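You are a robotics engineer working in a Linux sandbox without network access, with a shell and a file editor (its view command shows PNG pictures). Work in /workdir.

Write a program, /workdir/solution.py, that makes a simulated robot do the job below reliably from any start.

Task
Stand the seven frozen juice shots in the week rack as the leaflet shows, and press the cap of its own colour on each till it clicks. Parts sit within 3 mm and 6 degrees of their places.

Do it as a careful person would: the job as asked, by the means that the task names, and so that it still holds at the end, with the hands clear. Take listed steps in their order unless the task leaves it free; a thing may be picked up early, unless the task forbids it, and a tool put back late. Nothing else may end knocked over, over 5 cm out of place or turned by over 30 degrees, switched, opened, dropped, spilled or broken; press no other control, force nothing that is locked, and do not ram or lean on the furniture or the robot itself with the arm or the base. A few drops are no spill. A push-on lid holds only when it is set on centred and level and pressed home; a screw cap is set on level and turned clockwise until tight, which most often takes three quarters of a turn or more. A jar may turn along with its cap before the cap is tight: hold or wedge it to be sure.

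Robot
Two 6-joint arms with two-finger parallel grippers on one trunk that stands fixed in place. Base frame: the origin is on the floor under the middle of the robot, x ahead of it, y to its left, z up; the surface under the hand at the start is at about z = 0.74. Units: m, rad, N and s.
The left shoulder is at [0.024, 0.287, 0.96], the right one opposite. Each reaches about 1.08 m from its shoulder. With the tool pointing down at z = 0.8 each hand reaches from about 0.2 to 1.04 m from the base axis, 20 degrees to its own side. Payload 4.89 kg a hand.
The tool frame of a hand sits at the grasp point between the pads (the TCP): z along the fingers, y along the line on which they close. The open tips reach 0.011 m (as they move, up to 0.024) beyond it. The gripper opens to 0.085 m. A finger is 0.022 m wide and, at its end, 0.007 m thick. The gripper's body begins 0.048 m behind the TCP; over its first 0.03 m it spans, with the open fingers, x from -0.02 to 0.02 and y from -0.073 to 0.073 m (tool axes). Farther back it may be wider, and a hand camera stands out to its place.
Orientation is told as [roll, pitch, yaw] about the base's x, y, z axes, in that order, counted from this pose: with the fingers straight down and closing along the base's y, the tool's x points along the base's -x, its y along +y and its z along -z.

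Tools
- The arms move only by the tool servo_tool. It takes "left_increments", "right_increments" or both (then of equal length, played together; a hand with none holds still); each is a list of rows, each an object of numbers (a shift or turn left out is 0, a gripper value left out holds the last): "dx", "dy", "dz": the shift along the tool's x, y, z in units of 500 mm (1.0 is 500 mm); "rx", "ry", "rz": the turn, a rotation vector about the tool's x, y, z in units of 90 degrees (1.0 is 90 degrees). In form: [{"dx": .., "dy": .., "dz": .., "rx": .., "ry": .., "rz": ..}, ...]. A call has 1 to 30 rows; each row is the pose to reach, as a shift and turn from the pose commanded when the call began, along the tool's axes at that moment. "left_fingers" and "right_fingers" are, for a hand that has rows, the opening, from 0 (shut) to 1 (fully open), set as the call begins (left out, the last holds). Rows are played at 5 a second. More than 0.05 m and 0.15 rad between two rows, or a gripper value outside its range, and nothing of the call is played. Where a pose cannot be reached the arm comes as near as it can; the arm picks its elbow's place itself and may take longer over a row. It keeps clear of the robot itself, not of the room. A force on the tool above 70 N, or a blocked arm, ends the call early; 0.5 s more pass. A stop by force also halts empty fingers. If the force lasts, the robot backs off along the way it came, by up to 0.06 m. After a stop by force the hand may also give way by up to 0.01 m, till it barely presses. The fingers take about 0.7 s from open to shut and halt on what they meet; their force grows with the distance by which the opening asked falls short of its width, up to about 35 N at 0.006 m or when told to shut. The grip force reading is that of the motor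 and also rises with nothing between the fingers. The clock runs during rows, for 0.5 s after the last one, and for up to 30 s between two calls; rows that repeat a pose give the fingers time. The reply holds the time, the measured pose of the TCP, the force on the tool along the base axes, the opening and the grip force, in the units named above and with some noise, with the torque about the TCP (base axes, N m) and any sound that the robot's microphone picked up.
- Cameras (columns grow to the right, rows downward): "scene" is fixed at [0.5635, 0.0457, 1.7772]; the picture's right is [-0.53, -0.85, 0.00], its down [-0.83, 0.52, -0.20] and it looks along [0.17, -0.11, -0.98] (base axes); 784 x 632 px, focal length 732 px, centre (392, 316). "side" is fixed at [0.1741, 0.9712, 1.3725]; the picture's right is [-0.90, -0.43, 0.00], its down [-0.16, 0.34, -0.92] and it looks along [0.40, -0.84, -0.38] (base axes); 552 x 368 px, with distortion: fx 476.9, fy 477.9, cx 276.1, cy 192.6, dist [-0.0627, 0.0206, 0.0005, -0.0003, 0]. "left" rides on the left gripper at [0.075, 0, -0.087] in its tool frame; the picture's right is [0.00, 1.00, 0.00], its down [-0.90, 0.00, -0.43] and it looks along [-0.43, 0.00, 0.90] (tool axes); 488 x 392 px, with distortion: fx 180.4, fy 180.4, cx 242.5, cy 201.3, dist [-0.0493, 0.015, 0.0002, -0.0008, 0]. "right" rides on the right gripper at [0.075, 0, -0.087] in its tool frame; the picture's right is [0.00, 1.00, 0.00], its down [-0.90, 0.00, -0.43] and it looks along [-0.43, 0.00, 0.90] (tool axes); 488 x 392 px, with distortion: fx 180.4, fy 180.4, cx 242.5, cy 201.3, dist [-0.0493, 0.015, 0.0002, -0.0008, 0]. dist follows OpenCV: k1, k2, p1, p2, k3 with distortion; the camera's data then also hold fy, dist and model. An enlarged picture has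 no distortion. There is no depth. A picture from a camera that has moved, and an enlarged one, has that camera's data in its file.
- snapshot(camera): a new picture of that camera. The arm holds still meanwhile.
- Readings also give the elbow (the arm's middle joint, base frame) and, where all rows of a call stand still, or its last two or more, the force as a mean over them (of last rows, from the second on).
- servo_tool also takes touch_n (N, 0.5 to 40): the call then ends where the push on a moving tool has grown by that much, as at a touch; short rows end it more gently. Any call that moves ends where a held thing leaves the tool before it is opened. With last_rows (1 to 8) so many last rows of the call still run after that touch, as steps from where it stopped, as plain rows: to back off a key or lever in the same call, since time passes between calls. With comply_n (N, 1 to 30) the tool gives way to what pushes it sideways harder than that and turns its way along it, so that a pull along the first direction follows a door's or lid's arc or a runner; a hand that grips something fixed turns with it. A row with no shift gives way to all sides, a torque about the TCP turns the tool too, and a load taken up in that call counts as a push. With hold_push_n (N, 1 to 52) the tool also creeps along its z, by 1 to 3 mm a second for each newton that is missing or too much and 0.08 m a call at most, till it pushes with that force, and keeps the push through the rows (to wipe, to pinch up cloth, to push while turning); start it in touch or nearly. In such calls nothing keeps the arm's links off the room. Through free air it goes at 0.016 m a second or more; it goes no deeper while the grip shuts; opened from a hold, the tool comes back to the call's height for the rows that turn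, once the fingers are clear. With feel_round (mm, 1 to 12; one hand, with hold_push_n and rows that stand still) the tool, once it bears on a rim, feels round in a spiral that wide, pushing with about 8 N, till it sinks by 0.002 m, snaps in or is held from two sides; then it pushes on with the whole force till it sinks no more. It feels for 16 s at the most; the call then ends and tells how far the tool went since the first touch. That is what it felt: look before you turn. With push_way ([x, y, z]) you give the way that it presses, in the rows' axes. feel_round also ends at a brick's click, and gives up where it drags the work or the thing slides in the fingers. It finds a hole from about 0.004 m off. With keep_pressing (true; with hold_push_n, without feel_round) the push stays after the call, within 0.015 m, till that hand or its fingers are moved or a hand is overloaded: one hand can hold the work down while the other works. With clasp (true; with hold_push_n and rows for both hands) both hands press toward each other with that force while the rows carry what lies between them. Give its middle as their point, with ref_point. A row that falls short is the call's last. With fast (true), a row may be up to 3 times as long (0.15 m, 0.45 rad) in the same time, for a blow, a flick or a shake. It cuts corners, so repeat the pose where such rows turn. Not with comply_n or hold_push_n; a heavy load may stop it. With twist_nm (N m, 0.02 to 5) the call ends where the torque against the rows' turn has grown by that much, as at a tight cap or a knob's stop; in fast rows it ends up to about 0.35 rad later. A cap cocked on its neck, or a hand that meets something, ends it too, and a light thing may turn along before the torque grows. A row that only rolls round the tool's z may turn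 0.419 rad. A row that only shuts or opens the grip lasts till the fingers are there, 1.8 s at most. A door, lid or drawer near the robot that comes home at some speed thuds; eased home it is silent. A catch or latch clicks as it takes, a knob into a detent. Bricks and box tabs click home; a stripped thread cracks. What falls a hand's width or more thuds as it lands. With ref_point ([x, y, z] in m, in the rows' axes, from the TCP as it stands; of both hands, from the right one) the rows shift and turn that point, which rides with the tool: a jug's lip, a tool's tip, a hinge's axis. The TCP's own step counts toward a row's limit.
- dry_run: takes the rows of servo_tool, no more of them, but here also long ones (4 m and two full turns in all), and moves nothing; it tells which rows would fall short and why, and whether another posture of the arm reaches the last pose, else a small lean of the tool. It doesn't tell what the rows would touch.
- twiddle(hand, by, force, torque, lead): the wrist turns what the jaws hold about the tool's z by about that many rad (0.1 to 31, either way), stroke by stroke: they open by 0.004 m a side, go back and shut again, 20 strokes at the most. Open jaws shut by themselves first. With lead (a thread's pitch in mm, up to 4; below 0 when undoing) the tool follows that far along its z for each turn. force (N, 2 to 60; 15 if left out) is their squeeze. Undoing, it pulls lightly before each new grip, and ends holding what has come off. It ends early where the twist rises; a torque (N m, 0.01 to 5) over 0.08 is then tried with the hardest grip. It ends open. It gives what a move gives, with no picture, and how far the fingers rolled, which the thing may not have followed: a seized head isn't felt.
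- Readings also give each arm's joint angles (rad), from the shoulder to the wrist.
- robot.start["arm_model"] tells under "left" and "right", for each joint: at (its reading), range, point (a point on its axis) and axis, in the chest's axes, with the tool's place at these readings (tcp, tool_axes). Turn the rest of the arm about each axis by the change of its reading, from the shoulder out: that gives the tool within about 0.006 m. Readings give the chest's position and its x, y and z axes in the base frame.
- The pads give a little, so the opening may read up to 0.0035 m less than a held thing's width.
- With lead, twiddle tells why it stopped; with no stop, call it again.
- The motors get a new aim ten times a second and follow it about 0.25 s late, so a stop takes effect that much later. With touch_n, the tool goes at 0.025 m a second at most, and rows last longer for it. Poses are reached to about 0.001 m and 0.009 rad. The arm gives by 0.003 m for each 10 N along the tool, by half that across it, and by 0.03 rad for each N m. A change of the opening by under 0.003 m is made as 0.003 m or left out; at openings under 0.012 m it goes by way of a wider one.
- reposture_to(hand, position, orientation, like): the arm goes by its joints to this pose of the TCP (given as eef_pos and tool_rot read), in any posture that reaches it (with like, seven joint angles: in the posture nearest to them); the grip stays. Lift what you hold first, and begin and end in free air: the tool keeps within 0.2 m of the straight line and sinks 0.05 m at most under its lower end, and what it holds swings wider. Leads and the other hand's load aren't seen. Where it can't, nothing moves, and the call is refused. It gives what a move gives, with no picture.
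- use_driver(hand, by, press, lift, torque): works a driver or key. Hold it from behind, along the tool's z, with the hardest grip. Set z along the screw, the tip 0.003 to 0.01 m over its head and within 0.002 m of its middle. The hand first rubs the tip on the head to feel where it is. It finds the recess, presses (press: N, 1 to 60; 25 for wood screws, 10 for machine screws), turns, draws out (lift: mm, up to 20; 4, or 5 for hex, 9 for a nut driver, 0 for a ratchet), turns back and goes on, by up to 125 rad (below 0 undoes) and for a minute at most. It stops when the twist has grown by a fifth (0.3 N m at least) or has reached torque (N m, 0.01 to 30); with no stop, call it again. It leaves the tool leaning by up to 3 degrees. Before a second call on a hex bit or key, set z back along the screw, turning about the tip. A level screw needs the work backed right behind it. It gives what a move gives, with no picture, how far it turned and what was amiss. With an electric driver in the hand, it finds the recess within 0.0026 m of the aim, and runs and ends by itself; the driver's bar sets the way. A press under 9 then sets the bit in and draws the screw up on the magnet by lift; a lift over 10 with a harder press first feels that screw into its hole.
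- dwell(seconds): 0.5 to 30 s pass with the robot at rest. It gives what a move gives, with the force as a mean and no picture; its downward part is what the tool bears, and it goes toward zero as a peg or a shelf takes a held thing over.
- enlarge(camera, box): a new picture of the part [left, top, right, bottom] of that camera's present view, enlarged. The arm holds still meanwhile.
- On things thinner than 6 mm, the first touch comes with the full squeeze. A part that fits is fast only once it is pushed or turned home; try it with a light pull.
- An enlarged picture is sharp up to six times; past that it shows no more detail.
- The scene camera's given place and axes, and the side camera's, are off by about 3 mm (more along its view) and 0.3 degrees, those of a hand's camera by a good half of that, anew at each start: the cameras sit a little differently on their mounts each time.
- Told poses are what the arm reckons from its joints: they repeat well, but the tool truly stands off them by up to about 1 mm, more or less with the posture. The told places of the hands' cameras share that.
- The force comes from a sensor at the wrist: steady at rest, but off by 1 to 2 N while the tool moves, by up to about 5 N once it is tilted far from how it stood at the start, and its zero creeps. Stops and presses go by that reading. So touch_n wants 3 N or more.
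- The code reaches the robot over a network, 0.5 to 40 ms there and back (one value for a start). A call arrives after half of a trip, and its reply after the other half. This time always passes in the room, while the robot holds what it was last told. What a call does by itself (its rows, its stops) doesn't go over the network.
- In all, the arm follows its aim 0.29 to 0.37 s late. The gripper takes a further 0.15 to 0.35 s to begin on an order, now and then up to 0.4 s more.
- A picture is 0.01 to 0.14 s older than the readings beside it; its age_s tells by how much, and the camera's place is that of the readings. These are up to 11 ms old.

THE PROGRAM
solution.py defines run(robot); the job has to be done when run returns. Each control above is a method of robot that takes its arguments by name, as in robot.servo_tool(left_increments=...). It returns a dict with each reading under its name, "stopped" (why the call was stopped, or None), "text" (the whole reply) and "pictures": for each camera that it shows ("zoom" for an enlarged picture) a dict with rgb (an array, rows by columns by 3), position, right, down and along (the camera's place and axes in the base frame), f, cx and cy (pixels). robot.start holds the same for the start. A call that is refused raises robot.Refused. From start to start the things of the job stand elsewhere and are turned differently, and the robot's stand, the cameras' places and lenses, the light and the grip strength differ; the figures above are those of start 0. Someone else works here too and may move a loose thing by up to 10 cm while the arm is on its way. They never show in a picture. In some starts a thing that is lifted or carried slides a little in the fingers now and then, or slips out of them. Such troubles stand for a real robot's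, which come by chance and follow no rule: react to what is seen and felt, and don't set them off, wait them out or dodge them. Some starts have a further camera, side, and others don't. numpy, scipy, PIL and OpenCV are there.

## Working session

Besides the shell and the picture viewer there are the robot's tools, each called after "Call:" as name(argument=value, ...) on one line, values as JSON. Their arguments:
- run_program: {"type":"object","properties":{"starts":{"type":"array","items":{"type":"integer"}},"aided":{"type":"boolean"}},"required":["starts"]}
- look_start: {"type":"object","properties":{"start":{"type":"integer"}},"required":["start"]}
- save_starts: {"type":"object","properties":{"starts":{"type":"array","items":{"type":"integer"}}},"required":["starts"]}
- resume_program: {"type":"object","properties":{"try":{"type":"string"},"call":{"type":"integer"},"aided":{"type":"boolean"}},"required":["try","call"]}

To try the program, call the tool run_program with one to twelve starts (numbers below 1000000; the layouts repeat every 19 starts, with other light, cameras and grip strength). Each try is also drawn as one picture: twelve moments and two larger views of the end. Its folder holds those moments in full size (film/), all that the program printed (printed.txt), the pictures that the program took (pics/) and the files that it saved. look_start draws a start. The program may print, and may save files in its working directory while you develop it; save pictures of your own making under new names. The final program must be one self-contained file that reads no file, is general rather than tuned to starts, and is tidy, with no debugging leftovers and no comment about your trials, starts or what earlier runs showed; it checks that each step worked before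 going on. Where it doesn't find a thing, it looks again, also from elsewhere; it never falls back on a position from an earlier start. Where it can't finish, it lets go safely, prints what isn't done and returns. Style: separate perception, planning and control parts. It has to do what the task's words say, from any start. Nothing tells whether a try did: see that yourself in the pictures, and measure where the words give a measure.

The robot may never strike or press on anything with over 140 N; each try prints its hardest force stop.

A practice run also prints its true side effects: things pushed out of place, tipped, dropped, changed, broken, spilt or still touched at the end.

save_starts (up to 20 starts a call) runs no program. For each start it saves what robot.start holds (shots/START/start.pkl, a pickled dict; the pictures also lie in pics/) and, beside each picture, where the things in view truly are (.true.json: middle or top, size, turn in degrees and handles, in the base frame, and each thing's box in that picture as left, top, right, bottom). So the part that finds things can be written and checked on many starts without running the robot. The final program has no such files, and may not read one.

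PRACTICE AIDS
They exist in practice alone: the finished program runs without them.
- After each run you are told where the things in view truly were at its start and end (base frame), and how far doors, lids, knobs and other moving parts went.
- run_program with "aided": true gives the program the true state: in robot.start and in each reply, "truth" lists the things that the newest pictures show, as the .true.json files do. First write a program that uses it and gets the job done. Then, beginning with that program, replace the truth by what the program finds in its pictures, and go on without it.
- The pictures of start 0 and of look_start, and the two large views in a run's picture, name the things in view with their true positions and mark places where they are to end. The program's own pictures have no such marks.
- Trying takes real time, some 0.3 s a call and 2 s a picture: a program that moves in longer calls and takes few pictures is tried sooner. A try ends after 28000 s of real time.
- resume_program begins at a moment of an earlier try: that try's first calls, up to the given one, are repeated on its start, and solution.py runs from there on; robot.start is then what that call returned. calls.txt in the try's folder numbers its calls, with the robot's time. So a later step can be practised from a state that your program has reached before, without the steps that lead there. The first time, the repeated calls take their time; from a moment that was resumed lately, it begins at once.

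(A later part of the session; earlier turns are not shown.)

```bash
cd /workdir; head -30 runs/011_start5/trace.txt | cut -c1-230; echo ....; grep -n -A32 "green cap t=" runs/011_start9/trace.txt | head -24 | cut -c1-200; sed -n '/^\[25[0-9]\]/,/^\[280\]/p' runs/011_start9/trace.txt | head -20 | cut -c1-200
```

```text
[2] calib True (-3.3 0.3 5.7)
[4] calib True (-0.4 -0.4 1.9)
[5]   survey RACK OFF Frame(x=np.float64(0.7870625), y=np.float64(-0.0270625), yaw=np.float64(-1.5634676535897931)) {'name': 'week rack', 'centre': [0.781, -0.029, 0.755], 'size': [0.25, 0.128, 0.03], 'yaw': -89.0, 'tilt': 0, 'foo
[9] scene (-5.6 -1.5 0.0) ['yellow', 'green', 'purple', 'orange', 'white', 'red', 'pink']
[10] yellow bottle t=79
[12]   recognise yellow bottle 0.02 standing 0.70 lying 0.32 err(0.6 -0.2 0.0) lab -7 doubt 83
[16]   recognise yellow bottle 0.008 standing 0.64 lying 0.33 err(0.6 -1.1 0.0) lab -0 doubt 5
[18]   recognise yellow bottle 0.008 standing 0.68 lying 0.38 err(0.2 -1.5 0.0) lab 0 doubt 2
[18]  hop left tilt 0>0 yaw 35>-108 cost 0.4 seat True
[22]   confirm 0.012 standing 0.69 d(-0.9 1.9 0.0) err(-0.7 0.4 0.0) lab 0 doubt 2
[27]   confirm 0.005 standing 0.66 d(-0.6 -0.2 0.0) err(-1.3 0.2 0.0) lab 0 doubt 2
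[30]    ~~MOVED pink bottle cap [0.663, -0.09, 0.748] -> [0.678, -0.092, 0.748] tilt 0 yaw -127.0 -118.0
[30]    ! stopped in row 11 (left hand): the held thing left the tool; the commanded pose is now the [] F [-0.6, -0.3, 0.2] [0.6455, -0.0257, 0.9131]
[30] >>> yellow bottle: it slipped out of the fingers
[33]   survey MISSING yellow bottle
[33] yellow bottle t=152
[34]    !  ['right hand out of reach, approached as far as the arm can: row 15 (row 15: the arm would meet the other arm; short by 0.005 m and 0.0 rad)'] F [0.3, -1.4, 0.2] [0.2207, 0.2129, 0.884]
[35]    !  ['right hand out of reach, approached as far as the arm can: row 1 (row 1: the arm would meet the other arm; short by 0.004 m and 0.035 rad)'] F [0.2, -1.2, -0.2] [0.2211, 0.2141, 0.8841]
[36]    !  ['right hand out of reach, approached as far as the arm can: row 1 (row 1: the arm would meet the other arm; short by 0.015 m and 0.0 rad)'] F [0.1, -0.9, -0.1] [0.2211, 0.2141, 0.8841]
[37]    !  ['right hand out of reach, approached as far as the arm can: row 1 (row 1: the arm would meet the other arm; short by 0.015 m and 0.052 rad)'] F [0.2, -1.0, 0.0] [0.2211, 0.214, 0.8841]
[41]    !  ['right hand out of reach, approached as far as the arm can: row 2 (row 2: the arm would meet the other arm; short by 0.004 m and 0.0 rad)'] F [0.5, -0.9, 0.0] [0.2068, 0.1931, 0.8846]
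[44]    !  ['right hand out of reach, approached as far as the arm can: row 6 (row 6: the arm would meet the other arm; short by 0.028 m and 0.017 rad)'] F [0.3, -0.9, 0.3] [0.1617, 0.1514, 0.8838]
[47] >>> yellow bottle: it was not found
[49]    !  ["right hand out of reach, approached as far as the arm can: row 10 (row 10: the arm would meet the robot's body; short by 0.033 m and 0.035 rad)"] F [0.7, -1.4, 0.0] [0.0288, -0.0517, 0.9336]
[50]   survey MISSING yellow bottle
[50] yellow bottle t=220
[51]    !  ['right hand out of reach, approached as far as the arm can: row 6 (row 6: the arm would meet the other arm; short by 0.022 m and 0.0 rad)'] F [0.4, -0.9, -0.3] [0.1139, 0.1464, 0.9099]
[52]    !  ['right hand out of reach, approached as far as the arm can: row 2 (row 2: the arm would meet the other arm; short by 0.01 m and 0.105 rad)'] F [0.5, -0.8, -0.3] [0.1158, 0.147, 0.9099]
[53]    !  ["right hand out of reach, approached as far as the arm can: row 6 (row 6: the arm would meet the robot's body; short by 0.042 m and 0.0 rad)"] F [0.5, -0.8, 0.0] [0.0118, -0.0083, 0.9139]
[57]    !  ["right hand out of reach, approached as far as the arm can: row 3 (row 3: the arm would meet the robot's body; short by 0.023 m and 0.0 rad)"] F [0.5, -1.0, 0.3] [-0.0177, -0.0226, 0.9134]
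....
64:[156] green cap t=546
65-[158]   recognise green cap 0.02 standing 0.76 lying 0.48 bore 0.20 err(0.4 -0.2 0.0)
66-[158]  hop left tilt 10>10 yaw -30>-30 cost 1.1 seat True
67-[161] >>> green cap: the arm fell short
68-[164]   survey OFF white bottleerr(-5.0 -5.5 0.0)
69:[164] green cap t=574
70-[166]   recognise green cap 0.02 standing 0.77 lying 0.48 bore 0.21 err(0.4 -0.2 0.0)
71-[166]  hop left tilt 10>10 yaw -30>-30 cost 1.1 seat True
72-[169] >>> green cap: the arm fell short
73-[172]   survey OFF white bottleerr(-5.0 -5.5 0.0)
74:[172] green cap t=599
75-[174]   recognise green cap 0.02 standing 0.76 lying 0.47 bore 0.22 err(0.8 -0.2 0.0)
76-[174]  hop left tilt 10>10 yaw -30>-30 cost 1.1 seat True
77-[177] >>> green cap: the arm fell short
78-[180]   survey OFF white bottleerr(-5.0 -5.5 0.0)
79:[180] green cap t=622
80-[182]   recognise green cap 0.02 standing 0.76 lying 0.47 bore 0.19 err(0.4 -0.4 0.0)
81-[182]  hop left tilt 10>10 yaw -30>-30 cost 1.1 seat True
82-[186]   confirm 0.012 standing 0.77 d(0.2 1.1 0.0) err(0.6 0.7 0.0)
83-[190]   confirm 0.005 standing 0.75 d(-0.2 0.0 0.0) err(0.4 0.7 0.0)
84-[197] >>> green cap: the arm fell short
85-[200]   survey OFF white bottleerr(-5.0 -5.5 0.0)
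86-[200] purple cap t=676
87-[202]   recognise purple cap 0.02 standing 0.76 lying 0.46 bore 0.17 err(0.7 -0.9 0.0)
[253]   confirm 0.005 standing 0.71 d(0.2 0.0 0.0) err(0.6 -0.5 0.0)
[256]   survey OFF white bottleerr(-5.0 -5.5 0.0)
[256] green cap t=867
[258]   recognise green cap 0.02 standing 0.67 bore 0.23 err(-2.1 -2.8 6.1)
[258]  hop left tilt 10>10 yaw -30>-30 cost 1.1 seat True
[262]   confirm 0.012 standing 0.64 d(-0.6 4.7 0.0) err(-2.7 1.8 6.1)
[265]   confirm 0.005 standing 0.47 NONE
[265] >>> green cap: it is not where it should be
[268]   survey OFF white bottleerr(-5.0 -5.5 0.0) OFF green caperr(-2.1 -2.8 6.1)
[268] green cap t=901
[270]   recognise green cap 0.02 standing 0.67 bore 0.24 err(-2.5 -3.0 6.1)
[270]  hop left tilt 10>10 yaw -30>-30 cost 1.1 seat True
[274]   confirm 0.012 standing 0.64 d(-0.4 4.7 0.0) err(-2.9 1.7 6.1)
[277]   confirm 0.005 standing 0.50 NONE
[277] >>> green cap: it is not where it should be
[280]   survey OFF white bottleerr(-5.0 -5.5 0.0) OFF green caperr(-2.5 -3.0 6.1)
```

View /workdir/runs/011_start5/film.png

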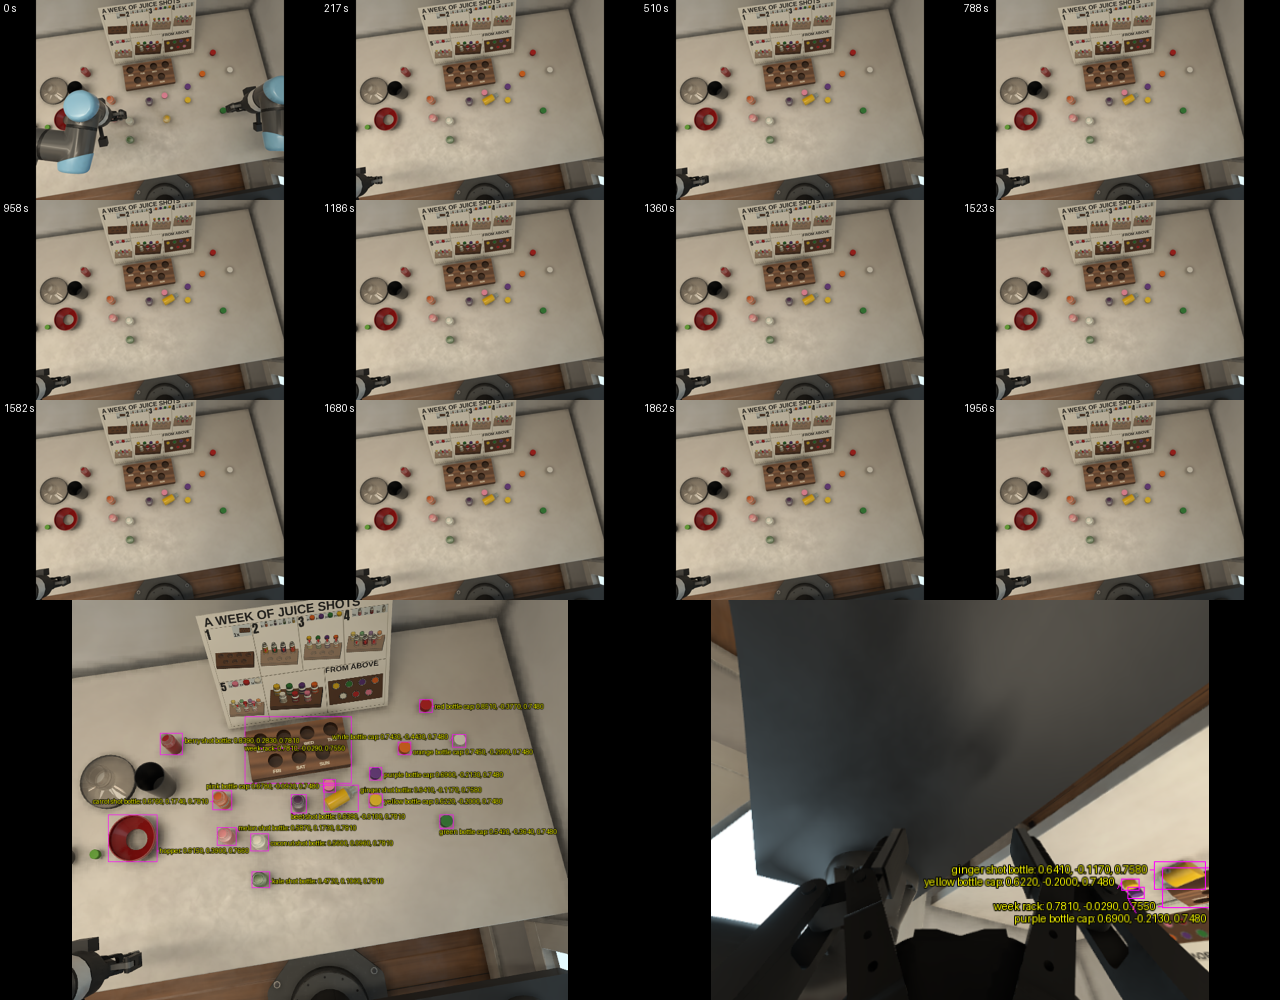

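```bash
cd /workdir && ls && wc -l dev/p*.py && cat dev/build.sh && cat dev/p1_const.py
```

```text
dev
final.py
pics
runs
shots
solution.py
start0
v
   166 dev/p1_const.py
   726 dev/p2_see.py
   477 dev/p2a.py
   394 dev/p3_plan.py
   106 dev/p4_ctrl.py
   378 dev/p5_job.py
    37 dev/plan_test.py
  2284 total
#!/bin/bash
# usage: build.sh [hook files]
cd /workdir && cat dev/p1_const.py dev/p2_see.py dev/p3_plan.py dev/p4_ctrl.py dev/p5_job.py > final.py && cat final.py "$@" > solution.py && python3 -c "import ast;ast.parse(open('solution.py').read())" && wc -l solution.py
"""Stand seven juice shots in the week rack as the leaflet shows and press their caps on.

After the shapes of the things, the program has four parts: perception (pictures to places),
planning (places to hand poses), control (hand poses to robot calls) and the job, which ties
them together. Lengths are in metres, angles in radians and places in the robot's base frame.
"""
import itertools
import math
from dataclasses import dataclass, field, replace
from functools import cached_property

import cv2
import numpy as np
from scipy import ndimage, optimize
from scipy.spatial.transform import Rotation

# ======================================================================================
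# Shapes
# ======================================================================================

TABLE = 0.74
UP = np.array([0.0, 0.0, 1.0])

BOTTLE, CAP = "bottle", "cap"
RADIUS = {BOTTLE: 0.0175, CAP: 0.015}
HEIGHT = {BOTTLE: 0.082, CAP: 0.016}
SHOULDER, NECK_RADIUS = 0.065, 0.0127   # a bottle is this slim above that height
CAP_SEAT = 0.069                        # a closed cap's rim above its bottle's base

RACK_HALF = np.array([0.125, 0.064])
RACK_TOP = TABLE + 0.030
HOLE_FLOOR = TABLE + 0.008
HOLE_RADIUS = 0.0185
HOLES = np.array([(-0.09, 0.035), (-0.03, 0.035), (0.03, 0.035), (0.09, 0.035),    # MON to THU
                  (-0.06, -0.024), (0.0, -0.024), (0.06, -0.024)])                 # FRI to SUN
ROWS = ((0, 1, 2, 3), (4, 5, 6))        # the leaflet's order: a row's bottles, then its caps

LEAFLET_WIDTH, LEAFLET_LENGTH, LEAFLET_SLOPE = 0.418, 0.322, math.radians(66.5)
LEAFLET_DEPTH = 0.20                    # with the stand behind it
CLUTTER_TOP = TABLE + 0.11              # nothing else in the working area is taller

FULL_OPENING = 0.085
CAMERA = np.array([0.075, 0.0, -0.087])     # a hand's camera, in the tool frame
CAMERA_AXES = np.array([(0.0, 1.0, 0.0), (-0.9, 0.0, -0.43), (-0.43, 0.0, 0.9)])


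def wrap(angle):
    return (angle + np.pi) % (2 * np.pi) - np.pi


def heading(angle):
    """Level unit vector(s) at that angle from the base's x."""
    angle = np.asarray(angle, float)
    return np.stack([np.cos(angle), np.sin(angle), np.zeros_like(angle)], -1)


def bearing(way):
    return np.arctan2(way[..., 1], way[..., 0])


def unit(v):
    return v / np.maximum(np.linalg.norm(v, axis=-1, keepdims=True), 1e-12)


def distance(a, b):
    return np.linalg.norm(a - b, axis=-1)


@dataclass
class Frame:
    """A place and turn on the table: the rack's middle or the leaflet's lower edge."""
    x: float
    y: float
    yaw: float

    def to_base(self, local, z):
        local = np.asarray(local, float)
        return (np.array([self.x, self.y, 0.0]) + local[..., :1] * heading(self.yaw)
                + local[..., 1:2] * heading(self.yaw + np.pi / 2) + np.multiply.outer(z, UP))

    def to_local(self, points):
        d = np.asarray(points)[..., :2] - (self.x, self.y)
        c, s = math.cos(self.yaw), math.sin(self.yaw)
        return np.stack([c * d[..., 0] + s * d[..., 1], c * d[..., 1] - s * d[..., 0]], -1)


@dataclass
class Part:
    """A bottle or cap: the middle of its underside, and the way from there to its top."""
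    kind: str
    colour: str
    base: np.ndarray
    axis: np.ndarray = field(default_factory=UP.copy)
    label: "Label" = None

    @property
    def key(self):
        return self.kind, self.colour

    @property
    def middle(self):
        return self.base + self.axis * HEIGHT[self.kind] / 2

    @property
    def upright(self):
        return self.axis[2] > 0.7

    @property
    def lying(self):
        return abs(self.axis[2]) <= 0.7

    @property
    def foot(self):
        """The point under its middle on the surface that it rests on."""
        return self.middle - UP * (RADIUS[self.kind] if self.lying else HEIGHT[self.kind] / 2)

    def flipped(self):
        return replace(self, base=self.base + HEIGHT[self.kind] * self.axis, axis=-self.axis)

    def to_tool(self, tcp, axes):
        return replace(self, base=(self.base - tcp) @ axes, axis=self.axis @ axes)

    def to_base(self, tcp, axes):
        return replace(self, base=tcp + axes @ self.base, axis=axes @ self.axis)

    def ring(self, radius, height, count=16):
        """Points on a circle round the part's axis."""
        across = unit(np.cross(self.axis, (0.0, 1.0, 0.0) if abs(self.axis[1]) < 0.9 else UP))
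        turn = np.arange(count)[:, None] * 2 * np.pi / count
        return (self.base + height * self.axis
                + radius * (np.cos(turn) * across + np.sin(turn) * np.cross(self.axis, across)))


def finger_tip(opening):
    """How far the finger tips reach beyond the TCP: they move on an arc."""
    return math.sqrt(0.057 ** 2 - (opening / 2 - 0.005) ** 2) - 0.0325


def finger_balls(opening):
    """The fingers as balls (x, y, z, radius) in the tool frame."""
    half, tip = opening / 2, finger_tip(opening)
    balls = [(x, half + 0.0035, tip - 0.0035, 0.0037) for x in (-0.0075, 0, 0.0075)]
    for x, back in itertools.product((-0.0045, 0.0045), (0.0125, 0.021, 0.030, 0.038)):
        balls.append((x, half + 0.0072, tip - back, 0.0072))
    for x in (-0.007, 0.007):
        for share in np.linspace(0, 1, 5):
            y = half + 0.0265 + share * (0.0195 - 0.55 * half)
            balls.append((x, y, tip - 0.049 - 0.042 * share, 0.008))
        balls.append((x, half + 0.016, tip - 0.049, 0.008))
        balls.append((1.5 * x, half + 0.003, tip - 0.066, 0.010))
    return np.vstack([balls, np.multiply(balls, (1, -1, 1, 1))])


def hand_balls(opening):
    """The whole hand, with its camera, as balls in the tool frame."""
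    body = [(0, 0, z, 0.041) for z in (-0.09, -0.13, -0.17, -0.21)]
    body += [(0.081, 0, -0.111, 0.023), (0.05, 0, -0.13, 0.012), (-0.042, 0, -0.11, 0.026)]
    return np.vstack([body, finger_balls(opening)])


def part_balls(part):
    """A bottle or cap as balls."""
    radius, height = RADIUS[part.kind], HEIGHT[part.kind]
    levels = np.linspace(0.005, height - 0.005, 5 if part.kind == BOTTLE else 2)
    points = np.vstack([part.ring(radius - 0.004, z, 10) for z in levels])
    return np.column_stack([points, np.full(len(points), 0.005)])
```

```bash
cd /workdir && sed -n 1,420p dev/p2_see.py
```

```text
# ======================================================================================
# Perception
# ======================================================================================

EDGE_CONTRAST = 0.085       # colour step, against the light round it, that counts half
LEVER = 0.1                 # in a fit, a frame's turn counts as the way of a point this far out
CORNERS = np.array([(-1, -1), (1, -1), (1, 1), (-1, 1)])
BALL_POINTS = 1.1 * unit(np.array([p for p in itertools.product((-1, 0, 1), repeat=3) if any(p)]))

# A part's profile (radius, height), and the edges that show of it: its side wall (radius,
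# from, to) and rings (radius, height, whether they show all round).
PROFILE = {BOTTLE: ((0.0175, 0.0), (0.0175, 0.056), (0.0115, 0.082)),
           CAP: ((0.015, 0.0), (0.015, 0.016))}
SIDE_WALL = {BOTTLE: (0.0174, 0.0014, 0.0557), CAP: (0.0148, 0.0, 0.0153)}
RINGS = {BOTTLE: ((0.0175, 0.0545, False), (0.0142, 0.0665, False), (0.0097, 0.082, True)),
         CAP: ((0.0145, 0.016, False),)}
CAP_BORE = 0.0118

# Log colours of a bottle and of a cap against the table's.
TONES = {"yellow": ((0.0, -0.16, -0.91), (0.15, 0.01, -1.39)),
         "green": ((-0.76, -0.48, -0.83), (-0.93, -0.29, -0.8)),
         "purple": ((-0.74, -0.91, -0.66), (-0.54, -0.93, -0.21)),
         "orange": ((-0.01, -0.55, -0.91), (0.16, -0.49, -1.34)),
         "white": ((0.02, 0.06, 0.04), (0.18, 0.21, 0.23)),
         "red": ((-0.34, -0.95, -0.91), (-0.01, -1.11, -1.08)),
         "pink": ((0.03, -0.31, -0.24), (0.18, -0.29, -0.04))}

SEARCH_AREA = (0.74, -0.03), (0.4, 0.55)    # middle and half size of the table's working area
LEAST_MERIT = 0.25                          # of a sighting in a wide view
LEAST_SUPPORT = {BOTTLE: 0.36, CAP: 0.5}    # of a part's outline in a close view
LEAST_FRAME_SUPPORT = 0.7                   # of the rack's or the leaflet's outline

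# The edges of the open left-hand finger that a hand's camera sees, in the tool frame.
FINGER_EDGES = np.array([((0.011, 0.0435, 0.0079), (0.011, 0.048, 0.0079)),
                         ((0.009, 0.0419, 0.009), (-0.008, 0.0419, 0.009)),
                         ((-0.011, 0.0429, 0.005), (-0.011, 0.0429, -0.026)),
                         ((0.011, 0.0495, 0.006), (0.011, 0.0495, -0.026)),
                         ((0.011, 0.045, -0.0263), (0.011, 0.049, -0.0263)),
                         ((-0.011, 0.0432, -0.0261), (-0.011, 0.046, -0.0261))])

# The leaflet's plan of the rack "from above", with a dot for each day.
LEAFLET_AXES = np.array([(1, 0, 0), (0, math.cos(LEAFLET_SLOPE), math.sin(LEAFLET_SLOPE))])
PLAN_MIDDLE, PLAN_HALF = np.array([0.1218, 0.0713]), np.array([0.0683, 0.038])
PLAN_DOTS = PLAN_MIDDLE + HOLES * PLAN_HALF / RACK_HALF
PLAN_DOT_RADIUS = 0.009


# ---- Pictures ------------------------------------------------------------------------

def camera_axes(picture):
    return np.array([picture["right"], picture["down"], picture["along"]])


class View:
    """A picture with its camera; blockers are the hulls of the robot's parts in front of it."""

    def __init__(self, picture, correction=0.0, blockers=()):
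        self.rgb = picture["rgb"].astype(np.float32)
        self.origin = np.array(picture["position"]) + correction
        self.axes = camera_axes(picture)
        self.focal = np.array([picture["f"], picture.get("fy", picture["f"])])
        self.centre = np.array([picture["cx"], picture["cy"]]) - 0.5
        self.blockers = list(blockers)
        if "dist" in picture:
            lens = np.column_stack([np.vstack([np.diag(self.focal), (0, 0)]), (*self.centre, 1)])
            self.rgb = cv2.undistort(self.rgb, lens, np.array(picture["dist"]))
        self._smooth = cv2.GaussianBlur(self.rgb, None, 0.7)
        self._slopes = {}

    def project(self, points):
        local = (points - self.origin) @ self.axes.T
        return self.centre + self.focal * local[..., :2] / np.maximum(local[..., 2:], 1e-3)

    def pixel_size(self, point):
        return distance(point, self.origin) / self.focal[0]

    def sample(self, image, points, outside=0.0):
        """The values of an image of this view at the places where the points show."""
        return self._lookup(image, self.project(points), outside)

    @staticmethod
    def _lookup(image, pixels, outside=0.0):
        flat = pixels.reshape(-1, 2).astype(np.float32)
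        padded = np.pad(flat, ((0, -len(flat) % 1024), (0, 0))).reshape(-1, 1024, 2)
        values = cv2.remap(image, padded, None, cv2.INTER_LINEAR, borderValue=(outside,) * 4)
        return values.reshape(-1, *image.shape[2:])[:len(flat)].reshape(
            *pixels.shape[:-1], *image.shape[2:])

    def tones(self, points):
        """Log colours at the points, in which a change of light is a mere shift."""
        return np.log(self.sample(self._smooth, points) + 6)

    @cached_property
    def off_table(self):
        """A mask of the picture: one where it shows something other than bare table."""
        small = cv2.resize(self.rgb, None, fx=1 / 8, fy=1 / 8, interpolation=cv2.INTER_AREA)
        table = cv2.resize(cv2.medianBlur(np.uint8(small), 25), self.rgb.shape[1::-1])
        tone = np.log((self._smooth + 6) / (table + 6.0))
        edge = np.linalg.norm(np.dstack(self.slopes(0.7)), axis=2)
        return np.float32((np.ptp(tone, axis=2) > 0.25) | (tone.mean(2) < -0.9) | (edge > 0.15))

    def cover(self, *hulls):
        """A mask of the picture: one where the robot or any of the hulls (point sets) shows."""
        mask = np.zeros(self.rgb.shape[:2], np.uint8)
        for hull in (*self.blockers, *hulls):
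            ahead = hull[(hull - self.origin) @ self.axes[2] > 0.02]
            if len(ahead):
                cv2.fillConvexPoly(mask, cv2.convexHull(np.int32(self.project(ahead) + 0.5)), 1)
        return mask.astype(np.float32)

    def slopes(self, blur):
        """The picture's colour steps along its columns and rows, at a blur in pixels."""
        blur = 2 ** (round(2 * math.log2(max(blur, 0.7))) / 2)
        if blur not in self._slopes:
            smooth = cv2.GaussianBlur(self.rgb, None, blur)
            gain = 2.5 * math.hypot(blur, 0.8) / (cv2.blur(self.rgb.max(2), (61, 61)) + 40)
            self._slopes[blur] = [cv2.Sobel(smooth, -1, *way, scale=1 / 8) * gain[..., None]
                                  for way in ((1, 0), (0, 1))]
        return self._slopes[blur]

    def support(self, strokes, blur, hidden):
        """How well the picture's edges follow each outline (a set of strokes), from 0 to 1."""
        ends = self.project(strokes).astype(np.float32)
        run = ends[..., 1, :] - ends[..., 0, :]
        length = np.linalg.norm(run, axis=-1) + 1e-6
        pixels = ends[..., 0, :] + np.multiply.outer(np.float32([1 / 6, 1 / 2, 5 / 6]), run)
        across, down = (self._lookup(slope, pixels).mean(0) for slope in self.slopes(blur))
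        contrast = np.linalg.norm(across * run[..., 1:] - down * run[..., :1], axis=-1) / length
        seen = length * (1 - self._lookup(hidden, pixels[1], outside=1.0))
        found = (seen * contrast / (contrast + EDGE_CONTRAST)).sum(-1)
        return found / np.maximum(seen.sum(-1), 0.6 * length.sum(-1))


class CloseUp(View):
    """A picture from a hand's camera, with the pose that the hand had for it."""

    def __init__(self, picture, correction, tcp, tool, opening):
        fingers = finger_balls(opening)
        super().__init__(picture, tool @ correction,
                         ball_hulls(tcp + fingers[:, :3] @ tool.T, fingers[:, 3]))
        self.tcp, self.tool = tcp, tool


class HandCamera:
    """The camera on a hand. It learns from the fingers how far it sits from its told place."""

    def __init__(self, robot, hand):
        self.robot, self.hand = robot, hand
        self.lens = robot.start["pictures"][hand.side]
        self.place = (self.lens["position"] - hand.tcp) @ hand.axes
        self.axes = camera_axes(self.lens) @ hand.axes
        self.correction = np.zeros(3)

    def look(self, point, radius):
        """An enlarged view of what lies within radius of the point."""
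        hand, lens = self.hand, self.lens
        local = self.axes @ ((point - hand.tcp) @ hand.axes - self.place)
        size = np.array(lens["rgb"].shape[1::-1])
        half = size * np.clip(lens["f"] * radius / local[2] / size[1], 0.084, 0.48)
        middle = np.clip((lens["cx"], lens["cy"]) + lens["f"] * local[:2] / local[2],
                         half, size - half)
        box = [int(edge) for edge in (*(middle - half), *(middle + half))]
        picture = self.robot.enlarge(camera=hand.side, box=box)["pictures"]["zoom"]
        tool = camera_axes(picture).T @ self.axes
        return CloseUp(picture, self.correction, picture["position"] - tool @ self.place, tool,
                       hand.opening)

    def calibrate(self):
        """Measure the camera's place by the fully open fingers. Tells whether they were seen."""
        view = self.look(self.hand.tcp, 0.055)
        strokes = np.concatenate([segment(*edge * (1, side, 1), 6)
                                  for edge in FINGER_EDGES for side in (-1, 1)])

        def outline(shift):
            return view.tcp + (strokes + shift[..., None, None, :]) @ view.tool.T

        shift, support = fit(view, outline, np.zeros(3), np.full(3, 0.006), 0.001,
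                             finest=0.0001)[0]
        if support > 0.55:
            self.correction = self.correction - shift
        return support > 0.55


# ---- Outlines, and fitting them to a picture -----------------------------------------

def fit(view, outline, start, span, step, hidden=None, keep=3, finest=0.0002):
    """The parameters within span of start at which an outline best matches the picture.

    outline turns arrays of parameters (lengths, or angles times a lever) into strokes.
    Gives the best few fits with their support, the best first.
    """
    hidden = np.zeros_like(view.rgb[..., 0]) if hidden is None else hidden
    start = np.asarray(start, float)
    pixel = view.pixel_size(outline(start).mean((0, 1)))

    def support(trials):
        flat = trials.reshape(-1, len(start))
        return np.concatenate([view.support(outline(flat[i:i + 2000]), 0.6 * step / pixel, hidden)
                               for i in range(0, len(flat), 2000)]).reshape(trials.shape[:-1])

    def offsets(counts):
        return np.stack(np.meshgrid(*(np.arange(-n, n + 1) for n in counts), indexing="ij"), -1)

    grid = start + step * offsets(np.round(np.asarray(span) / step))
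    scores = support(grid)
    peaks = (scores == ndimage.maximum_filter(scores, 3)) & (scores >= 0.2 * scores.max())
    best = grid[peaks][np.argsort(-scores[peaks])[:keep]]
    around = offsets([1] * len(start)).reshape(-1, len(start))
    while step > finest:
        step /= 2
        for _ in range(2):
            trials = best[:, None] + step * around
            scores = support(trials)
            best = trials[np.arange(len(best)), scores.argmax(1)]
    return sorted(zip(best, scores.max(1)), key=lambda found: -found[1])


def best_of(fits):
    return max(fits, key=lambda found: found[1])


def strokes_through(points):
    return np.stack([points[..., :-1, :], points[..., 1:, :]], -2)


def segment(a, b, count):
    share = np.linspace(0, 1, count + 1)[:, None]
    return strokes_through(a[..., None, :] + share * (b - a)[..., None, :])


def polygon(corners, spacing):
    return np.concatenate([segment(a, b, max(1, round(distance(a, b) / spacing)))
                           for a, b in zip(corners, np.roll(corners, -1, 0))])


def arc(centre, first, second, radius, start, end, count):
    """Strokes along a circle whose angles count from the direction first toward second."""
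    angle = (np.multiply.outer(start, np.linspace(1, 0, count + 1))
             + np.multiply.outer(end, np.linspace(0, 1, count + 1)))[..., None]
    bulge = 1 + (angle[..., 1:2, :] - angle[..., :1, :]) ** 2 / 12
    ring = np.cos(angle) * first[..., None, :] + np.sin(angle) * second[..., None, :]
    return strokes_through(centre[..., None, :] + radius * bulge * ring)


def part_outline(kind, base, axis, eye, detail, sunk=0.0):
    """The edges that a bottle or cap shows to a camera at eye; sunk is how deep it stands."""
    radius, low, high = SIDE_WALL[kind]
    along = ((eye - base) * axis).sum(-1, keepdims=True)
    sideways = eye - base - along * axis + 1e-9
    toward = unit(sideways)
    beside = np.cross(axis, toward)
    edge = np.arccos(np.minimum(radius / np.linalg.norm(sideways, axis=-1), 1))
    foot, top = base + max(low, sunk) * axis, base + high * axis
    near_end = np.where(along > high / 2, top, foot)
    lines = [arc(near_end, toward, beside, radius, edge, 2 * np.pi - edge, 8 * detail)]
    if not sunk:
        lines.append(arc(foot, toward, beside, radius, -edge, edge, 6 * detail))
    for angle in (edge[..., None], -edge[..., None]):
        out = radius * (np.cos(angle) * toward + np.sin(angle) * beside)
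        lines.append(segment(foot + out, top + out, (3 if kind == BOTTLE else 1) * detail))
    for ring_radius, height, whole in RINGS[kind]:
        half = np.pi if whole else edge
        lines.append(arc(base + height * axis, toward, beside, ring_radius, -half, half,
                         (8 if whole else 5) * detail))
    return np.concatenate(lines, -3)


def standing(kind, view, level, detail):
    """The outline of an upright part on a level, by its x and y."""
    sunk = RACK_TOP - level if kind == BOTTLE and abs(level - HOLE_FLOOR) < 0.002 else 0.0

    def outline(xy):
        return part_outline(kind, xy @ np.eye(2, 3) + level * UP, UP, view.origin, detail, sunk)
    return outline


def fit_frame(view, strokes, frame, span, step, hidden, keep=3):
    """Fits near a frame of the strokes that are given in it; span is (x, y, turn)."""
    def outline(values):
        yaw = values[..., 2, None, None] / LEVER
        return ((values * (1, 1, 0))[..., None, None, :] + strokes[..., 2:] * UP
                + strokes[..., :1] * heading(yaw) + strokes[..., 1:2] * heading(yaw + np.pi / 2))

    found = fit(view, outline, (frame.x, frame.y, frame.yaw * LEVER),
                np.multiply(span, (1, 1, LEVER)), step, hidden, keep)
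    return [(Frame(x, y, wrap(turn / LEVER)), support) for (x, y, turn), support in found]


def part_hull(part, margin=0.0):
    """Points whose convex hull is the part."""
    return np.vstack([part.ring(radius + margin, height + math.copysign(margin, height - 0.001))
                      for radius, height in PROFILE[part.kind]])


def rack_hull(rack, margin=0.0):
    return np.vstack([rack.to_base((RACK_HALF + margin) * CORNERS, z) for z in (TABLE, RACK_TOP)])


def leaflet_hull(leaflet, margin=0.0):
    half = np.array([LEAFLET_WIDTH, LEAFLET_LENGTH]) / 2
    corners = on_leaflet((half + margin) * CORNERS + (0, half[1]))
    return leaflet.to_base(corners[:, :2], corners[:, 2])


def ball_hulls(centres, radii):
    return list(centres[:, None] + radii[:, None, None] * BALL_POINTS)


# ---- Colours -------------------------------------------------------------------------

def table_tone(view, part):
    """The table's log colour round a part, and the share of the places there that show it."""
    ground = Part(part.kind, part.colour, np.append(part.middle[:2], TABLE))
    tones = view.tones(np.vstack([ground.ring(radius, 0.0) for radius in (0.032, 0.04, 0.048)]))
    brightness = tones.mean(1)
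    low, high = np.percentile(brightness, (50, 90))
    table = np.median(tones[(brightness >= low) & (brightness <= high)], 0)
    plain = (np.ptp(tones - table, axis=1) < 0.15) & (brightness - table.mean() > -0.5)
    return table, plain.mean()


def part_tone(view, part, table):
    """A part's purest log colour against the table's, and how uneven its colour is."""
    heights = (0.012, 0.026, 0.04, 0.054) if part.kind == BOTTLE else (HEIGHT[CAP],)
    tones = view.tones(np.vstack([part.ring(radius, height) for height in heights
                                  for radius in (0.003, 0.007, 0.011)])) - table
    purity = np.ptp(tones, axis=1)
    uneven = distance(np.exp(tones), np.exp(np.median(tones, 0))).mean()
    return tones[purity >= np.percentile(purity, 60)].mean(0), uneven


def colour_miss(tone, kind, colour):
    """How far a tone is from a colour, be it paler or deeper, lighter or darker."""
    def weighted(v):
        return v - 0.7 * np.mean(v)

    seen, usual = weighted(tone), weighted(np.array(TONES[colour][kind == CAP]))
    return distance(seen, np.clip(seen @ usual / (usual @ usual), 0.5, 1.5) * usual)


def has_colour(view, part, table):
    """Whether what shows at the part's place is of the part's colour."""
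    tone, _ = part_tone(view, part, table)
    misses = {colour: colour_miss(tone, part.kind, colour) for colour in TONES}
    return misses[part.colour] < min(min(misses.values()) + 0.13, 0.4)


# ---- The leaflet and the rack --------------------------------------------------------

def on_leaflet(places):
    """Places on the leaflet (across, up its slope) as points in the leaflet's frame."""
    return np.asarray(places) @ LEAFLET_AXES + TABLE * UP


def find_leaflet(view):
    """The leaflet, found by its plan of the rack, and its support."""
    corners, hidden = on_leaflet(PLAN_MIDDLE + PLAN_HALF * CORNERS), view.cover()
    guesses = fit_frame(view, polygon(corners, 0.025), Frame(1.0, 0.0, -np.pi / 2),
                        (0.25, 0.35, 0.35), 0.012, hidden, keep=10)
    dots = [arc(dot, *LEAFLET_AXES, PLAN_DOT_RADIUS, 0.0, 2 * np.pi, 8)
            for dot in on_leaflet(PLAN_DOTS)]
    strokes = np.concatenate([polygon(corners, 0.012), *dots])
    return best_of(fit_frame(view, strokes, guess, (0.016, 0.016, 0.08), 0.004, hidden)[0]
                   for guess, _ in guesses)


def read_leaflet(view, leaflet):
    """The colour that the leaflet's plan shows for each hole, or None if that is unclear."""
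    points = on_leaflet(PLAN_DOTS[:, None] + 0.003 * CORNERS)
    tones = view.tones(leaflet.to_base(points[..., :2], points[..., 2])).mean(1)
    tones += TONES["white"][1] - tones[tones.min(1).argmax()]
    misses = np.array([[colour_miss(tone, CAP, colour) for colour in TONES] for tone in tones])
    holes, colours = optimize.linear_sum_assignment(misses)
    return [list(TONES)[i] for i in colours] if misses[holes, colours].max() < 0.3 else None


def rack_top(spacing):
    return polygon(np.column_stack([RACK_HALF * CORNERS, np.full(4, RACK_TOP)]), spacing)


def rim(middle, count):
    return arc(middle, *np.eye(3)[:2], HOLE_RADIUS, 0.0, 2 * np.pi, count)


def fit_rack(view, rack, hidden, holes=HOLES):
    """The rack near where it is thought to be, and its support; holes are the empty ones."""
    pixel = view.pixel_size(rack.to_base((0, 0), RACK_TOP))
    spacing = np.clip(12 * pixel, 0.006, 0.012)
    top = rack_top(spacing)
    outward = np.cross(top[:, 1] - top[:, 0], UP)[:, :2]
    facing = ((rack.to_local(view.origin) - top[:, 0, :2]) * outward).sum(1) > 0
    rims = [rim(np.append(hole, RACK_TOP), round(0.14 / spacing)) for hole in holes]
    strokes = np.concatenate([top, top[facing] - (RACK_TOP - TABLE) * UP, *rims])
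    middles = strokes.mean(1)
    shown = view.sample(hidden, rack.to_base(middles[:, :2], middles[:, 2]), outside=1.0) < 0.5
    if shown.sum() < 20:
        return rack, 0.0
    return fit_frame(view, strokes[shown], rack, (0.016, 0.016, 0.064),
                     np.clip(4 * pixel, 0.002, 0.004), hidden)[0]


def rack_guesses(view, hidden):
    """Frames, each both ways round, at which a wide view shows something like the rack."""
    guesses = fit_frame(view, rack_top(0.04), Frame(0.75, 0.0, 0.0), (0.3, 0.4, np.pi / 2),
                        0.012, hidden, keep=10)
    return [replace(guess, yaw=guess.yaw + turn) for guess, _ in guesses for turn in (0.0, np.pi)]


def find_rack(view, leaflet):
    """The empty rack, and its support."""
    hidden = view.cover(leaflet_hull(leaflet))
    return best_of(fit_rack(view, guess, hidden) for guess in rack_guesses(view, hidden))


def fit_hole(view, middle, hidden):
    """The middle of a hole, close to where it is thought to be, and its rim's support."""
    xy, support = fit(view, lambda xy: rim(xy @ np.eye(2, 3) + RACK_TOP * UP, 32), middle[:2],
                      (0.002, 0.002), 0.001, hidden, finest=0.0001)[0]
```

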